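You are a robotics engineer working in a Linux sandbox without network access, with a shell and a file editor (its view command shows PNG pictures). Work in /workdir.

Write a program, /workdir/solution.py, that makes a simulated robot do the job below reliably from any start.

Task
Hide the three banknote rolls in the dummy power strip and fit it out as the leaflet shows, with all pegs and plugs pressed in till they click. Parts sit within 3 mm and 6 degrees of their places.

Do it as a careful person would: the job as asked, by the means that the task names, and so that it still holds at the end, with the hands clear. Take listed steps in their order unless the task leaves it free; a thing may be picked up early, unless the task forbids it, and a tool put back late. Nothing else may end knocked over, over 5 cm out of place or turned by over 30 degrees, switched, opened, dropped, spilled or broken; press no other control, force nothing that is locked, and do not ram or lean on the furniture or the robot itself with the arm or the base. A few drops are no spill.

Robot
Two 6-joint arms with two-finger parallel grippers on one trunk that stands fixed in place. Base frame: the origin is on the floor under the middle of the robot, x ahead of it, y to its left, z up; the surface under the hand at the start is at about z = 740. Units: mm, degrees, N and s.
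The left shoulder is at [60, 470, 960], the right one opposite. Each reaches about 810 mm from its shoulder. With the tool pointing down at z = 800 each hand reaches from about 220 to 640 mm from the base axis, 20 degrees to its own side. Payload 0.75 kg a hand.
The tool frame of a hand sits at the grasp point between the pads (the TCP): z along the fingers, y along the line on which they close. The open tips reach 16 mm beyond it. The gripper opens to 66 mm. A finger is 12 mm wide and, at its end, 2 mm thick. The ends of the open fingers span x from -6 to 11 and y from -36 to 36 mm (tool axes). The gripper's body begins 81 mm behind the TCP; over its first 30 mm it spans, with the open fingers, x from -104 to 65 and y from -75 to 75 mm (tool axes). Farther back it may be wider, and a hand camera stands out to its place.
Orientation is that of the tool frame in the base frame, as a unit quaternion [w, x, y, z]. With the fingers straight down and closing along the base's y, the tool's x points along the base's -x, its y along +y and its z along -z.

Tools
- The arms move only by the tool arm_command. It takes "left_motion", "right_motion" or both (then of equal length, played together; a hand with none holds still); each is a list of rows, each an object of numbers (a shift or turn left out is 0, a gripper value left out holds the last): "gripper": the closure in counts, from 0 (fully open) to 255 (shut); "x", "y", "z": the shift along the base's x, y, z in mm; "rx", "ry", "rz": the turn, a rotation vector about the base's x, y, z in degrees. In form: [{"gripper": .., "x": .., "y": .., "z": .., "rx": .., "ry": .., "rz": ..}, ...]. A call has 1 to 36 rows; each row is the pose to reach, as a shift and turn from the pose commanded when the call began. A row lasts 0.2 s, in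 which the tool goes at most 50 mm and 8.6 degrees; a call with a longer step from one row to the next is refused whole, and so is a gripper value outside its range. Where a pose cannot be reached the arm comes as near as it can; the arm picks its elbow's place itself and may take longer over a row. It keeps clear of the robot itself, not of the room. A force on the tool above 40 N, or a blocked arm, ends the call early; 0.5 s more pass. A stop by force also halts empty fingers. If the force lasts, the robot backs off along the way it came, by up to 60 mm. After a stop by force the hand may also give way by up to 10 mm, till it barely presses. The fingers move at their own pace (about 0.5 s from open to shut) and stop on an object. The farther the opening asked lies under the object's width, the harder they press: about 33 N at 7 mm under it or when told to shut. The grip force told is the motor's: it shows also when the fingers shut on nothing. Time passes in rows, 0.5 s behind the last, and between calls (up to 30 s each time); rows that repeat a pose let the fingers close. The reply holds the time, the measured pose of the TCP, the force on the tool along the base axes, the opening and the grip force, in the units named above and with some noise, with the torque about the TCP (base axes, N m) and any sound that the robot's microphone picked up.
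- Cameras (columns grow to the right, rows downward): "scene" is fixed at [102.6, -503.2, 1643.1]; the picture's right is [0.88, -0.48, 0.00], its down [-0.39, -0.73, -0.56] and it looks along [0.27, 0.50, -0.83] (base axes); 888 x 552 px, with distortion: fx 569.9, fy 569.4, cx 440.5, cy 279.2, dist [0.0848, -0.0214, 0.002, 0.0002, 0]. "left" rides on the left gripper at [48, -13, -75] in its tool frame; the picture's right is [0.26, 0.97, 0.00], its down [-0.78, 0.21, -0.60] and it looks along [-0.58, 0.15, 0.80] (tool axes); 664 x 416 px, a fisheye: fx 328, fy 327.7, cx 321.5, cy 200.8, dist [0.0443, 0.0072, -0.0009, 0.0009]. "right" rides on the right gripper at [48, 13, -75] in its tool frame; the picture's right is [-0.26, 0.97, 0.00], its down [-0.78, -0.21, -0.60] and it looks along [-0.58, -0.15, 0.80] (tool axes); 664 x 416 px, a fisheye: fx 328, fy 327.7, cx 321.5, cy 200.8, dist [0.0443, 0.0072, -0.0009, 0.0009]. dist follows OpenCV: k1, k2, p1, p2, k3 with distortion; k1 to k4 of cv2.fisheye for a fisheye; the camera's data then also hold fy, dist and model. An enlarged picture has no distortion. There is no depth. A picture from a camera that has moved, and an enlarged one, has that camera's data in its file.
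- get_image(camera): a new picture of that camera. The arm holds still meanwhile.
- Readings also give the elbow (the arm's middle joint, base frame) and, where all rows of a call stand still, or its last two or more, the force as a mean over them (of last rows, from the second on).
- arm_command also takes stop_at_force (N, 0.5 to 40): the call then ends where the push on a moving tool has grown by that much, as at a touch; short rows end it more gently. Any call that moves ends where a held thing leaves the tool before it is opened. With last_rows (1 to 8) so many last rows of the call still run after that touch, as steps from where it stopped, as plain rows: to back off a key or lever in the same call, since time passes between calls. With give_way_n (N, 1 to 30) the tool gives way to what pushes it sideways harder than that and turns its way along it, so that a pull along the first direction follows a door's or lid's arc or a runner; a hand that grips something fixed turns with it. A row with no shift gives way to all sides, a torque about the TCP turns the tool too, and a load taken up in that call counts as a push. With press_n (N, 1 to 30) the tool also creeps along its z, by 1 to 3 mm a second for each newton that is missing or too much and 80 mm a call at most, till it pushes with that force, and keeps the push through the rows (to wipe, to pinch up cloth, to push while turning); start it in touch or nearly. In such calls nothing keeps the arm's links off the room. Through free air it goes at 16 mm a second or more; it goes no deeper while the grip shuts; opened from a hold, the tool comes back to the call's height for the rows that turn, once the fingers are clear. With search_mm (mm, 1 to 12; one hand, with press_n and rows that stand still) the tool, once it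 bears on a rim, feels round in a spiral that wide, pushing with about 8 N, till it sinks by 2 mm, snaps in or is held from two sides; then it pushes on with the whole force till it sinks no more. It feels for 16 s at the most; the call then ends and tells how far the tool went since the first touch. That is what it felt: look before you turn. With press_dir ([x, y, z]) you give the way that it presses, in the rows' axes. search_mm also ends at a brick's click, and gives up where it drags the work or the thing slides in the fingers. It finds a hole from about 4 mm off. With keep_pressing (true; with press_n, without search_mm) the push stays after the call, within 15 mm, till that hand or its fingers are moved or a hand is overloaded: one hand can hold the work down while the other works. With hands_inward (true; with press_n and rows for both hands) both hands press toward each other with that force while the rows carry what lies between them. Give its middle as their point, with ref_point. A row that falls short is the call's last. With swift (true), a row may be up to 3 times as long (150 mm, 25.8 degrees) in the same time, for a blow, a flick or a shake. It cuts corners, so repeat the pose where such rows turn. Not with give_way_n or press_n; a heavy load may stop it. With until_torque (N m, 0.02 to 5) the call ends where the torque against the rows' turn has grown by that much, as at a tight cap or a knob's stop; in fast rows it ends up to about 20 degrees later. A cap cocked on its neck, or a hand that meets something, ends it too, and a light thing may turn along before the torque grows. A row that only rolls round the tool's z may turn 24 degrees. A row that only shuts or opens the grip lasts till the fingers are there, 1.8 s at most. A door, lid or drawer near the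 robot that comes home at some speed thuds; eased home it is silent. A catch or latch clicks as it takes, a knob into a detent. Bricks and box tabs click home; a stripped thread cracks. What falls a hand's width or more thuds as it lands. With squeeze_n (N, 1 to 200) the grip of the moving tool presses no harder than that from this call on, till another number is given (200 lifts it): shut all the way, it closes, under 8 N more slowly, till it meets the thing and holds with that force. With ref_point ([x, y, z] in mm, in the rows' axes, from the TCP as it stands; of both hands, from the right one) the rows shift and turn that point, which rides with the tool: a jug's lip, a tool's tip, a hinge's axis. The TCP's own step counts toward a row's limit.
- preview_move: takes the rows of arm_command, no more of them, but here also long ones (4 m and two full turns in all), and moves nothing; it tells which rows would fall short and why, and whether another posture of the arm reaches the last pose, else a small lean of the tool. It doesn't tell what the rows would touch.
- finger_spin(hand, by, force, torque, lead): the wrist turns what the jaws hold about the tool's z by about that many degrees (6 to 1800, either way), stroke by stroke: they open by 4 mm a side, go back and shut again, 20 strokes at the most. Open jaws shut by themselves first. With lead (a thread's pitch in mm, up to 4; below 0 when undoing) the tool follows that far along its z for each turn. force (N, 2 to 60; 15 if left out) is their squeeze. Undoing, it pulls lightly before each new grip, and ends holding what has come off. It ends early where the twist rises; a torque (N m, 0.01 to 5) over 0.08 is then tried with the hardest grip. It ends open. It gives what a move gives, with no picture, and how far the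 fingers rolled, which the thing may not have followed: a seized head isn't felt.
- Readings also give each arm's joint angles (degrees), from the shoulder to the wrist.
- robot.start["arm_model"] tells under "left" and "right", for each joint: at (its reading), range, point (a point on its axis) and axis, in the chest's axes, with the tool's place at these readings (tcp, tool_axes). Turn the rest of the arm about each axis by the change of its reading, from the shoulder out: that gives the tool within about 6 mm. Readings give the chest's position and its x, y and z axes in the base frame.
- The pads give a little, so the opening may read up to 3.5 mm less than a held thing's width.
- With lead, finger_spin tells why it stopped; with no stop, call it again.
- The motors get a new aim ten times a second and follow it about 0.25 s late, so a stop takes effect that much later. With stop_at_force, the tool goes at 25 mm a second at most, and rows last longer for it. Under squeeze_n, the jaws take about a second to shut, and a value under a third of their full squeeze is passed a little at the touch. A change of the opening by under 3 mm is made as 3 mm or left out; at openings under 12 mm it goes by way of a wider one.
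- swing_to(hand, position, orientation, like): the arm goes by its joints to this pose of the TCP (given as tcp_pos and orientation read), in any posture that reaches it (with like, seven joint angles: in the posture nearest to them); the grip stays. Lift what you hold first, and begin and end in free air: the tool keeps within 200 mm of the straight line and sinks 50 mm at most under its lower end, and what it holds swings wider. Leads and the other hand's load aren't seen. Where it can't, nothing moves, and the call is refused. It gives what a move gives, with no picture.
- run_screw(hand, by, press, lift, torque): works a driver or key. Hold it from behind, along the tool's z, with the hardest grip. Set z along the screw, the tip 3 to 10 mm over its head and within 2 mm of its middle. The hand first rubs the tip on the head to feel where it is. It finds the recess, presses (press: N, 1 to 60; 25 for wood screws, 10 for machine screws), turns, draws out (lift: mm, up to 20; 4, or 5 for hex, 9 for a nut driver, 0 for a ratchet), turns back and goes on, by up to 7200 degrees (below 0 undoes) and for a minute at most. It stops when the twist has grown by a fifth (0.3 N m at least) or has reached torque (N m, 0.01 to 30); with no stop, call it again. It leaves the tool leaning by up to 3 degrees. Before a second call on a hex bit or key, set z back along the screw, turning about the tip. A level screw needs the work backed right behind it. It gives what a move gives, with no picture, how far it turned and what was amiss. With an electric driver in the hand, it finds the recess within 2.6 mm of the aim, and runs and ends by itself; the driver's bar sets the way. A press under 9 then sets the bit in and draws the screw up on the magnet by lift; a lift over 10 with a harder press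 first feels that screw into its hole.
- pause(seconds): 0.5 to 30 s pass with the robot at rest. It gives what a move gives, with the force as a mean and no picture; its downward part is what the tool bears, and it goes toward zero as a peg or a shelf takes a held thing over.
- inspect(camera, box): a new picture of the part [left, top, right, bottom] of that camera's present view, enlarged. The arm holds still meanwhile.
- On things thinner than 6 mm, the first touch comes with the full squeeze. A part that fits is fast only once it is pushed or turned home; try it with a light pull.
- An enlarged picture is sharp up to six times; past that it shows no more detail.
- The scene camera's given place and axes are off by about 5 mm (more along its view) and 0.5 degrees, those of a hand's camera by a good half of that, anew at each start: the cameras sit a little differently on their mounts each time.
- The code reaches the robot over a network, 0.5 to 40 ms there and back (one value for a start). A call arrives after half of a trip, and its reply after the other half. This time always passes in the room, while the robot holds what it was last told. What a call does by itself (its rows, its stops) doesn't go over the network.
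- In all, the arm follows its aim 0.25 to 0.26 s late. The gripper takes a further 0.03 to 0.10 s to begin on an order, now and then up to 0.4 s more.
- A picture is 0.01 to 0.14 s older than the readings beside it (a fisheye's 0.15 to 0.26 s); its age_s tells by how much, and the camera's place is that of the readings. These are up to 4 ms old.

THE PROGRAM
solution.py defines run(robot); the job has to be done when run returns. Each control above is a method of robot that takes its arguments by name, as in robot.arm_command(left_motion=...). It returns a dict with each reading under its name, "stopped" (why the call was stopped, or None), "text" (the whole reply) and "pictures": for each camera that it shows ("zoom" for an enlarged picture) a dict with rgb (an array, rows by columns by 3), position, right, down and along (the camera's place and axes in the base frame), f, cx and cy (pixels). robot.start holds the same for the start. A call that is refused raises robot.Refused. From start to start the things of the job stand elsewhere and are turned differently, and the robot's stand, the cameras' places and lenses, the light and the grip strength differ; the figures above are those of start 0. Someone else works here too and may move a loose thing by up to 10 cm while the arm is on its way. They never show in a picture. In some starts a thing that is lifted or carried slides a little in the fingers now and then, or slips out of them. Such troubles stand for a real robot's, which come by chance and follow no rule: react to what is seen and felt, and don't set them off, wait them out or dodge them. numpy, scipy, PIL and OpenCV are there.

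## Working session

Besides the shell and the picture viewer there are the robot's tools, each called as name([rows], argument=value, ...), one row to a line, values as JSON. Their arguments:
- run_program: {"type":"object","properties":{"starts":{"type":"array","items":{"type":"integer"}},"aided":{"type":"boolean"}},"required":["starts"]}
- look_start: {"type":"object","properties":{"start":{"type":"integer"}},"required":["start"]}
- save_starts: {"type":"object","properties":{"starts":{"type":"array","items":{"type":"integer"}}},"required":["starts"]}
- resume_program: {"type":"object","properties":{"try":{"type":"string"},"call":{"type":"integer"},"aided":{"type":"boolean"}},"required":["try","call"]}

Start 0 reads:
clock: 0.0
left_tcp_pos: [369.9, 195.4, 1013.7]
left_orientation: [-0.004, 0.001, 1.0, 0.004]
left_ft_force: [0.0, -0.1, -0.2]
left_moment: [0.03, 0.0, 0.03]
left_grip_width: 66.1
left_grasp_force: 0.1
left_joint angles: [41.5, 11.4, 0.0, 84.1, 0.0, 85.2, 41.4]
left_elbow: [148.1, 391.8, 1242.0]
right_tcp_pos: [326.3, -137.0, 1015.9]
right_orientation: [-0.004, -0.001, 1.0, -0.005]
right_ft_force: [-0.2, 0.6, -0.7]
right_moment: [0.03, -0.05, -0.03]
right_grip_width: 66.1
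right_grasp_force: 0.1
right_joint angles: [51.3, 13.8, 0.0, 80.3, 0.0, 86.7, 51.2]
right_elbow: [141.0, -369.1, 1236.9]
chest position: [0.0, 0.1, 960.0]
chest axes: [[1.0, 0.0, 0.0], [0.0, 1.0, 0.0], [0.0, 0.0, 1.0]]
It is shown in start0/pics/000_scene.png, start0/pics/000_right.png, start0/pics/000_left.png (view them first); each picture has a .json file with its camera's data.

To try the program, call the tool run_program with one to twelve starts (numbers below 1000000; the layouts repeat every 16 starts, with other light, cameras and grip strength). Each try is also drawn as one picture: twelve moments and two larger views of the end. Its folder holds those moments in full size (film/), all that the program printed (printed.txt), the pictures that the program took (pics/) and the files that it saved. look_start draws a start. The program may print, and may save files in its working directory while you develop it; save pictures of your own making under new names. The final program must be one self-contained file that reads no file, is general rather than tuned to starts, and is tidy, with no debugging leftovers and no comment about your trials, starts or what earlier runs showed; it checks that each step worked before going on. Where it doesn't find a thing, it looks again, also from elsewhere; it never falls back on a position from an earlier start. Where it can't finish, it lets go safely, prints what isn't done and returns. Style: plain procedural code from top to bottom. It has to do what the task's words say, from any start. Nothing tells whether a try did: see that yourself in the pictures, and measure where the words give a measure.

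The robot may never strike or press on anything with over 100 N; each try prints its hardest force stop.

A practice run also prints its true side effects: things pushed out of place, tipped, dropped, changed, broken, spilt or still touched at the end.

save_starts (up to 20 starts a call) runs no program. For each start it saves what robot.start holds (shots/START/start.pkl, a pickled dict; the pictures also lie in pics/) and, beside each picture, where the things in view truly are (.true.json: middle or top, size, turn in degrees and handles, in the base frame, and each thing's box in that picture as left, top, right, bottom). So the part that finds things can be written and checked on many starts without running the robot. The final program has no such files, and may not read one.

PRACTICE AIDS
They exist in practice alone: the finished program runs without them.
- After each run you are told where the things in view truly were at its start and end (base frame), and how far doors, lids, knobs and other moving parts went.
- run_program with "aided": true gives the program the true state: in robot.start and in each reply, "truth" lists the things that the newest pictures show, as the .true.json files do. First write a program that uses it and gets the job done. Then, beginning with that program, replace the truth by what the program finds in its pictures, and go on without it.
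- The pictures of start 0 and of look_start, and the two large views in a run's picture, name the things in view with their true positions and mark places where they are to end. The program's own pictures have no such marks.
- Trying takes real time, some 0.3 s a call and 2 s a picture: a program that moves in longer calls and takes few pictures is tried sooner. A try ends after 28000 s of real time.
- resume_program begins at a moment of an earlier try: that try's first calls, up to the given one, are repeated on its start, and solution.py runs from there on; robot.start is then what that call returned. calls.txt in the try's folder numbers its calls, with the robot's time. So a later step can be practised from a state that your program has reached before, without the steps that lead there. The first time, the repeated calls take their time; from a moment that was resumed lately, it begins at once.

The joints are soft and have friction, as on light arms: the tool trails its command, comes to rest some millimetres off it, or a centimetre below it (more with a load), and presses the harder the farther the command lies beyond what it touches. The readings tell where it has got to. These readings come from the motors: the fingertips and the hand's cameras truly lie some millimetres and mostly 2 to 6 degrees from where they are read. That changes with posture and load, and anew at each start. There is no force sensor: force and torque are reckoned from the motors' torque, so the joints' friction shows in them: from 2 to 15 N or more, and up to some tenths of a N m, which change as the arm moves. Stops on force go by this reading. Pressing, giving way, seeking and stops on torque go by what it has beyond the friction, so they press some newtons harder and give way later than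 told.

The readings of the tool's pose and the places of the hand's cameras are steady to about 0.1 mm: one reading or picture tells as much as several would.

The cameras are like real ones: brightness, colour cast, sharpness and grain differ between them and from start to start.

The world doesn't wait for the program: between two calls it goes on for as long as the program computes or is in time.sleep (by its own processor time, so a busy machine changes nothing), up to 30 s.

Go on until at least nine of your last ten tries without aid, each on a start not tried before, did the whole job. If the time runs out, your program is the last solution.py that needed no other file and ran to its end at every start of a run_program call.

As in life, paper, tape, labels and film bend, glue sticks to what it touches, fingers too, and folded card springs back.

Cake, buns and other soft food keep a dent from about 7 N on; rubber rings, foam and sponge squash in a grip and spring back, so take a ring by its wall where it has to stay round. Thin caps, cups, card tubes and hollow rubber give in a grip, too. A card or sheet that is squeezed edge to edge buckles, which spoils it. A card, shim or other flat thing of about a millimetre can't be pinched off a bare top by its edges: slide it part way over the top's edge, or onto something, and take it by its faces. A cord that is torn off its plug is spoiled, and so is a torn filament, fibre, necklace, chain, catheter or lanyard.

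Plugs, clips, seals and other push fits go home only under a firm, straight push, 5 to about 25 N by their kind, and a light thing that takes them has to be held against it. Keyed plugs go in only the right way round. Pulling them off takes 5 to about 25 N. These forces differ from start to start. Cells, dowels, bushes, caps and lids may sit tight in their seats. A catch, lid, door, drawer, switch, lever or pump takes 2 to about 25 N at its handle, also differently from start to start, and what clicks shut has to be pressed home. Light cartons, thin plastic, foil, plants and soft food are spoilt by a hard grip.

```bash
cd /workdir; ls -laR . | head -50; cat start0/pics/*.json; nproc; free -g; python3 -c "import cv2, scipy, numpy; print(cv2.__version__, scipy.__version__, numpy.__version__)"
```

```text
.:
total 16
drwxr-xr-x  4 agent agent 4096 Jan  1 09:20 .
drwxr-xr-x 22 root  root  4096 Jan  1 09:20 ..
drwxr-xr-x  2 agent agent 4096 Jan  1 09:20 pics
drwxr-xr-x  3 agent agent 4096 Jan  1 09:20 start0

./pics:
total 8
drwxr-xr-x 2 agent agent 4096 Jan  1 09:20 .
drwxr-xr-x 4 agent agent 4096 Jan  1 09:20 ..

./start0:
total 12
drwxr-xr-x 3 agent agent 4096 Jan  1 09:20 .
drwxr-xr-x 4 agent agent 4096 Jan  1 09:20 ..
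drwxr-xr-x 2 agent agent 4096 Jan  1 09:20 pics

./start0/pics:
total 1400
drwxr-xr-x 2 agent agent   4096 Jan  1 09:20 .
drwxr-xr-x 3 agent agent   4096 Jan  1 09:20 ..
-rw-r--r-- 1 agent agent    271 Jan  1  1970 000_left.json
-rw-r--r-- 1 agent agent 363375 Jan  1  1970 000_left.png
-rw-r--r-- 1 agent agent    272 Jan  1  1970 000_right.json
-rw-r--r-- 1 agent agent 349832 Jan  1  1970 000_right.png
-rw-r--r-- 1 agent agent    273 Jan  1  1970 000_scene.json
-rw-r--r-- 1 agent agent 693097 Jan  1  1970 000_scene.png
{"position": [322.9, 181.8, 1089.1], "right": [-0.254, 0.9672, 0.0106], "down": [0.7813, 0.1987, 0.5917], "along": [0.5702, 0.1585, -0.8061], "f": 328.0, "cx": 321.5, "cy": 200.8, "fy": 327.7, "dist": [0.0443, 0.0072, -0.0009, 0.0009], "model": "fisheye", "age_s": 0.188}{"position": [279.1, -123.9, 1090.8], "right": [0.2551, 0.9669, -0.0114], "down": [0.7803, -0.1989, 0.593], "along": [0.5711, -0.1601, -0.8052], "f": 328.0, "cx": 321.5, "cy": 200.8, "fy": 327.7, "dist": [0.0443, 0.0072, -0.0009, 0.0009], "model": "fisheye", "age_s": 0.2}{"position": [102.6, -503.2, 1643.1], "right": [0.8795, -0.476, 0.0], "down": [-0.3928, -0.7258, -0.5647], "along": [0.2688, 0.4967, -0.8253], "f": 569.9, "cx": 440.5, "cy": 279.2, "fy": 569.4, "dist": [0.0848, -0.0214, 0.002, 0.0002, 0], "model": "radial", "age_s": 0.115}2
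               total        used        free      shared  buff/cache   available
Mem:               3           0           3           0           0           3
Swap:              0           0           0
4.12.0 1.16.1 2.3.5
```

View /workdir/start0/pics/000_scene.png

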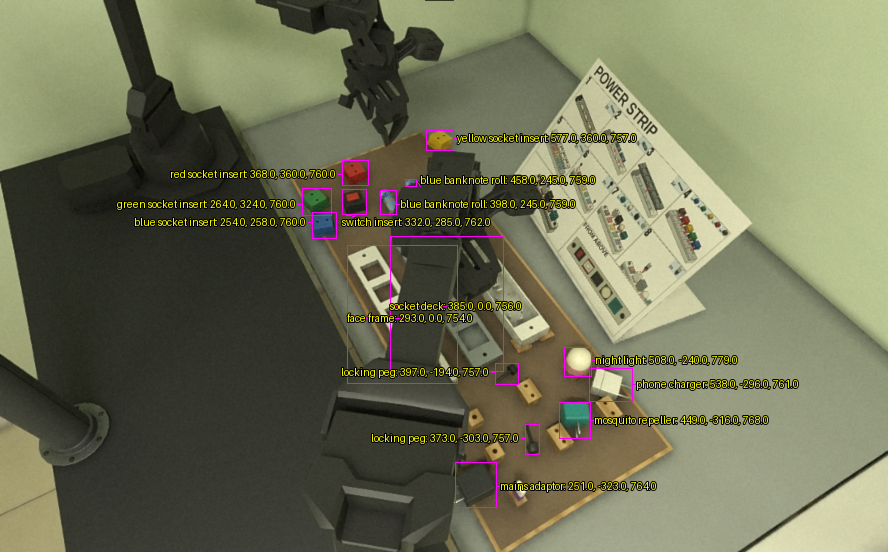

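View /workdir/start0/pics/000_right.png

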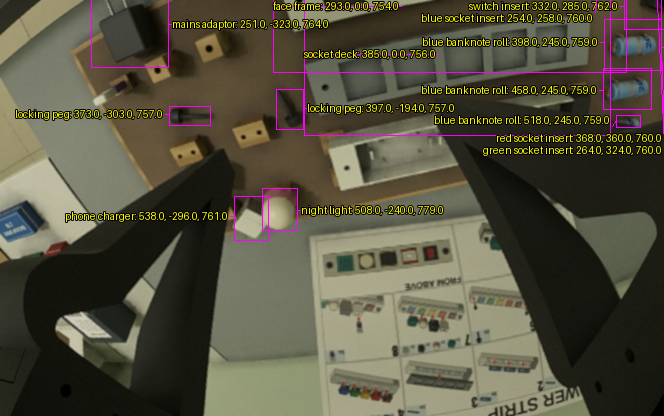

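View /workdir/start0/pics/000_left.png

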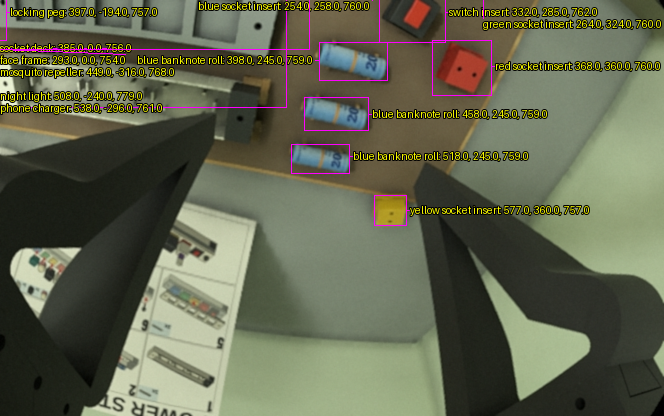

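save_starts(starts=[0,1,2,3,4,5,6,7,8,9,10,11,12,13,14,15])

```text
shots/0: start.pkl, pics/000_scene.true.json, pics/000_right.true.json, pics/000_left.true.json
shots/1: start.pkl, pics/000_scene.true.json, pics/000_right.true.json, pics/000_left.true.json
shots/2: start.pkl, pics/000_scene.true.json, pics/000_right.true.json, pics/000_left.true.json
shots/3: start.pkl, pics/000_scene.true.json, pics/000_right.true.json, pics/000_left.true.json
shots/4: start.pkl, pics/000_scene.true.json, pics/000_right.true.json, pics/000_left.true.json
shots/5: start.pkl, pics/000_scene.true.json, pics/000_right.true.json, pics/000_left.true.json
shots/6: start.pkl, pics/000_scene.true.json, pics/000_right.true.json, pics/000_left.true.json
shots/7: start.pkl, pics/000_scene.true.json, pics/000_right.true.json, pics/000_left.true.json
shots/8: start.pkl, pics/000_scene.true.json, pics/000_right.true.json, pics/000_left.true.json
shots/9: start.pkl, pics/000_scene.true.json, pics/000_right.true.json, pics/000_left.true.json
shots/10: start.pkl, pics/000_scene.true.json, pics/000_right.true.json, pics/000_left.true.json
shots/11: start.pkl, pics/000_scene.true.json, pics/000_right.true.json, pics/000_left.true.json
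shots/12: start.pkl, pics/000_scene.true.json, pics/000_right.true.json, pics/000_left.true.json
shots/13: start.pkl, pics/000_scene.true.json, pics/000_right.true.json, pics/000_left.true.json
shots/14: start.pkl, pics/000_scene.true.json, pics/000_right.true.json, pics/000_left.true.json
shots/15: start.pkl, pics/000_scene.true.json, pics/000_right.true.json, pics/000_left.true.json
```

```bash
cd /workdir; ls -R shots/0; cat shots/0/pics/000_scene.true.json; echo; python3 -c "
import pickle
d=pickle.load(open('shots/0/start.pkl','rb'))
for k,v in d.items():
    if k=='pictures':
        for c,p in v.items():
            print(c,{a:(b if a!='rgb' else b.shape) for a,b in p.items()})
    else: print(k,v)
"
```

```text
shots/0:
pics
start.pkl

shots/0/pics:
000_left.json
000_left.png
000_left.true.json
000_right.json
000_right.png
000_right.true.json
000_scene.json
000_scene.png
000_scene.true.json
{"time_s": 0.0, "things": [{"name": "blue banknote roll", "centre": [518.0, 245.0, 759.0], "size": [22.0, 22.0, 65.0], "yaw": 0.0, "tilt": 90, "foot_top_z": [748.0, 770.0]}, {"name": "blue banknote roll", "centre": [458.0, 245.0, 759.0], "size": [22.0, 22.0, 65.0], "yaw": 0.0, "tilt": 90, "foot_top_z": [748.0, 770.0], "box": [405, 179, 416, 186]}, {"name": "blue banknote roll", "centre": [398.0, 245.0, 759.0], "size": [22.0, 22.0, 65.0], "yaw": 0.0, "tilt": 90, "foot_top_z": [748.0, 770.0], "box": [380, 190, 396, 214]}, {"name": "socket deck", "centre": [385.0, 0.0, 756.0], "size": [324.0, 58.0, 16.0], "yaw": -90.0, "tilt": 0, "foot_top_z": [748.0, 764.0], "box": [390, 236, 503, 371]}, {"name": "switch insert", "centre": [332.0, 285.0, 762.0], "size": [42.0, 42.0, 28.0], "yaw": -100.0, "tilt": 0, "foot_top_z": [748.0, 776.0], "box": [342, 189, 366, 214]}, {"name": "red socket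 insert", "centre": [368.0, 360.0, 760.0], "size": [42.0, 42.0, 24.0], "yaw": -90.0, "tilt": 0, "foot_top_z": [748.0, 772.0], "box": [342, 160, 368, 185]}, {"name": "yellow socket insert", "centre": [577.0, 360.0, 757.0], "size": [42.0, 42.0, 24.0], "yaw": 19.0, "tilt": 12, "foot_top_z": [740.0, 775.0], "box": [426, 130, 453, 150]}, {"name": "green socket insert", "centre": [264.0, 324.0, 760.0], "size": [42.0, 42.0, 24.0], "yaw": -80.0, "tilt": 0, "foot_top_z": [748.0, 772.0], "box": [302, 188, 331, 215]}, {"name": "blue socket insert", "centre": [254.0, 258.0, 760.0], "size": [42.0, 42.0, 24.0], "yaw": -16.0, "tilt": 0, "foot_top_z": [748.0, 772.0], "box": [312, 212, 336, 238]}, {"name": "face frame", "centre": [293.0, 0.0, 754.0], "size": [324.0, 58.0, 12.0], "yaw": -90.0, "tilt": 0, "foot_top_z": [748.0, 760.0], "box": [347, 245, 457, 383]}, {"name": "locking peg", "centre": [397.0, -194.0, 757.0], "size": [18.0, 18.0, 45.0], "yaw": 100.0, "tilt": 90, "foot_top_z": [747.0, 767.0], "box": [495, 363, 518, 384]}, {"name": "locking peg", "centre": [373.0, -303.0, 757.0], "size": [18.0, 18.0, 45.0], "yaw": -20.0, "tilt": 90, "foot_top_z": [747.0, 767.0], "box": [525, 424, 539, 454]}, {"name": "phone charger", "centre": [538.0, -296.0, 761.0], "size": [36.0, 26.0, 61.0], "yaw": -141.0, "tilt": 90, "foot_top_z": [748.0, 774.0], "box": [589, 368, 632, 401]}, {"name": "mains adaptor", "centre": [251.0, -323.0, 764.0], "size": [42.0, 32.0, 67.0], "yaw": 87.0, "tilt": 90, "foot_top_z": [748.0, 780.0], "box": [455, 462, 496, 507]}, {"name": "night light", "centre": [508.0, -240.0, 779.0], "size": [40.0, 40.0, 61.0], "yaw": -90.0, "tilt": 0, "foot_top_z": [749.0, 810.0], "box": [564, 347, 591, 376]}, {"name": "mosquito repeller", "centre": [449.0, -316.0, 768.0], "size": [40.0, 40.0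, 49.0], "yaw": -116.0, "tilt": 90, "foot_top_z": [748.0, 788.0], "box": [559, 402, 590, 438]}]}
stopped None
text clock: 0.0
left_tcp_pos: [369.9, 195.4, 1013.7]
left_orientation: [-0.004, 0.001, 1.0, 0.004]
left_ft_force: [0.0, -0.1, -0.2]
left_moment: [0.03, 0.0, 0.03]
left_grip_width: 66.1
left_grasp_force: 0.1
left_joint angles: [41.5, 11.4, 0.0, 84.1, 0.0, 85.2, 41.4]
left_elbow: [148.1, 391.8, 1242.0]
right_tcp_pos: [326.3, -137.0, 1015.9]
right_orientation: [-0.004, -0.001, 1.0, -0.005]
right_ft_force: [-0.2, 0.6, -0.7]
right_moment: [0.03, -0.05, -0.03]
right_grip_width: 66.1
right_grasp_force: 0.1
right_joint angles: [51.3, 13.8, 0.0, 80.3, 0.0, 86.7, 51.2]
right_elbow: [141.0, -369.1, 1236.9]
chest position: [0.0, 0.1, 960.0]
chest axes: [[1.0, 0.0, 0.0], [0.0, 1.0, 0.0], [0.0, 0.0, 1.0]]
clock 0.0
left_tcp_pos [369.9, 195.4, 1013.7]
left_orientation [-0.004, 0.001, 1.0, 0.004]
left_ft_force [0.0, -0.1, -0.2]
left_moment [0.03, 0.0, 0.03]
left_grip_width 66.1
left_grasp_force 0.1
left_joint angles [41.5, 11.4, 0.0, 84.1, 0.0, 85.2, 41.4]
left_elbow [148.1, 391.8, 1242.0]
right_tcp_pos [326.3, -137.0, 1015.9]
right_orientation [-0.004, -0.001, 1.0, -0.005]
right_ft_force [-0.2, 0.6, -0.7]
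right_moment [0.03, -0.05, -0.03]
right_grip_width 66.1
right_grasp_force 0.1
right_joint angles [51.3, 13.8, 0.0, 80.3, 0.0, 86.7, 51.2]
right_elbow [141.0, -369.1, 1236.9]
chest position [0.0, 0.1, 960.0]
chest axes [[1.0, 0.0, 0.0], [0.0, 1.0, 0.0], [0.0, 0.0, 1.0]]
scene {'position': array([ 102.6, -503.2, 1643.1]), 'right': array([ 0.8795, -0.476 ,  0.    ]), 'down': array([-0.3928, -0.7258, -0.5647]), 'along': array([ 0.2688,  0.4967, -0.8253]), 'f': 569.9, 'cx': 440.5, 'cy': 279.2, 'fy': 569.4, 'dist': array([ 0.0848, -0.0214,  0.002 ,  0.0002,  0.    ]), 'model': 'radial', 'age_s': 0.115, 'rgb': (552, 888, 3)}
right {'position': array([ 279.1, -123.9, 1090.8]), 'right': array([ 0.2551,  0.9669, -0.0114]), 'down': array([ 0.7803, -0.1989,  0.593 ]), 'along': array([ 0.5711, -0.1601, -0.8052]), 'f': 328.0, 'cx': 321.5, 'cy': 200.8, 'fy': 327.7, 'dist': array([ 0.0443,  0.0072, -0.0009,  0.0009]), 'model': 'fisheye', 'age_s': 0.2, 'rgb': (416, 664, 3)}
left {'position': array([ 322.9,  181.8, 1089.1]), 'right': array([-0.254 ,  0.9672,  0.0106]), 'down': array([0.7813, 0.1987, 0.5917]), 'along': array([ 0.5702,  0.1585, -0.8061]), 'f': 328.0, 'cx': 321.5, 'cy': 200.8, 'fy': 327.7, 'dist': array([ 0.0443,  0.0072, -0.0009,  0.0009]), 'model': 'fisheye', 'age_s': 0.188, 'rgb': (416, 664, 3)}
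arm_model {'left': {'at': [41.55, 11.43, 0.0, 84.13, 0.02, 85.17, 41.42], 'range': [[-175.0, 175.0], [-104.0, 70.0], [0.0, 0.0], [2.0, 178.0], [-175.0, 175.0], [-105.0, 126.0], [-175.0, 175.0]], 'point': [[60.0, 470.0, -48.0], [60.0, 470.0, 0.0], [60.0, 470.0, 0.0], [148.2, 391.9, 282.3], [297.1, 259.8, 262.9], [371.6, 193.8, 253.2], [370.6, 194.7, 148.5]], 'axis': [[0.0, 0.0, -1.0], [0.6633, 0.7484, 0.0], [0.0, 0.0, 0.0], [0.6633, 0.7484, 0.0], [-0.7449, 0.6601, 0.0968], [0.6632, 0.7484, -0.0004], [0.0097, -0.0081, 0.9999]], 'slides': [False, False, False, False, False, False, False], 'tcp': [369.8, 195.4, 53.5], 'tool_axes': [[-1.0, 0.0013, 0.0089], [0.0014, 1.0, 0.0081], [-0.0089, 0.0081, -0.9999]]}, 'right': {'at': [51.34, 13.83, 0.0, 80.25, 0.0, 86.68, 51.22], 'range': [[-175.0, 175.0], [-104.0, 70.0], [0.0, 0.0], [2.0, 178.0], [-175.0, 175.0], [-105.0, 126.0], [-175.0, 175.0]], 'point': [[60.0, -470.0, -48.0], [60.0, -470.0, 0.0], [60.0, -470.0, 0.0], [140.9, -368.8, 277.1], [265.5, -213.0, 262.8], [327.8, -135.2, 255.7], [327.0, -136.2, 150.9]], 'axis': [[0.0, 0.0, 1.0], [-0.7809, 0.6246, 0.0], [0.0, 0.0, 0.0], [-0.7809, 0.6246, 0.0], [0.6231, 0.7789, -0.0713], [-0.7809, 0.6246, 0.0], [-0.0083, -0.0104, -0.9999]], 'slides': [False, False, False, False, False, False, False], 'tcp': [326.3, -137.2, 55.9], 'tool_axes': [[-1.0, -0.0013, 0.0075], [-0.0014, 0.9999, -0.0104], [-0.0075, -0.0104, -0.9999]]}}
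```

```bash
cd /workdir; mkdir -p dev; python3 -c "
import cv2, numpy as np
ims=[cv2.imread(f'shots/{i}/pics/000_scene.png') for i in range(16)]
for k in range(4):
    a=ims[4*k:4*k+4]
    cv2.imwrite(f'dev/m{k}.png',np.vstack([np.hstack(a[:2]),np.hstack(a[2:])]))
"
```

```text
(no output)
```

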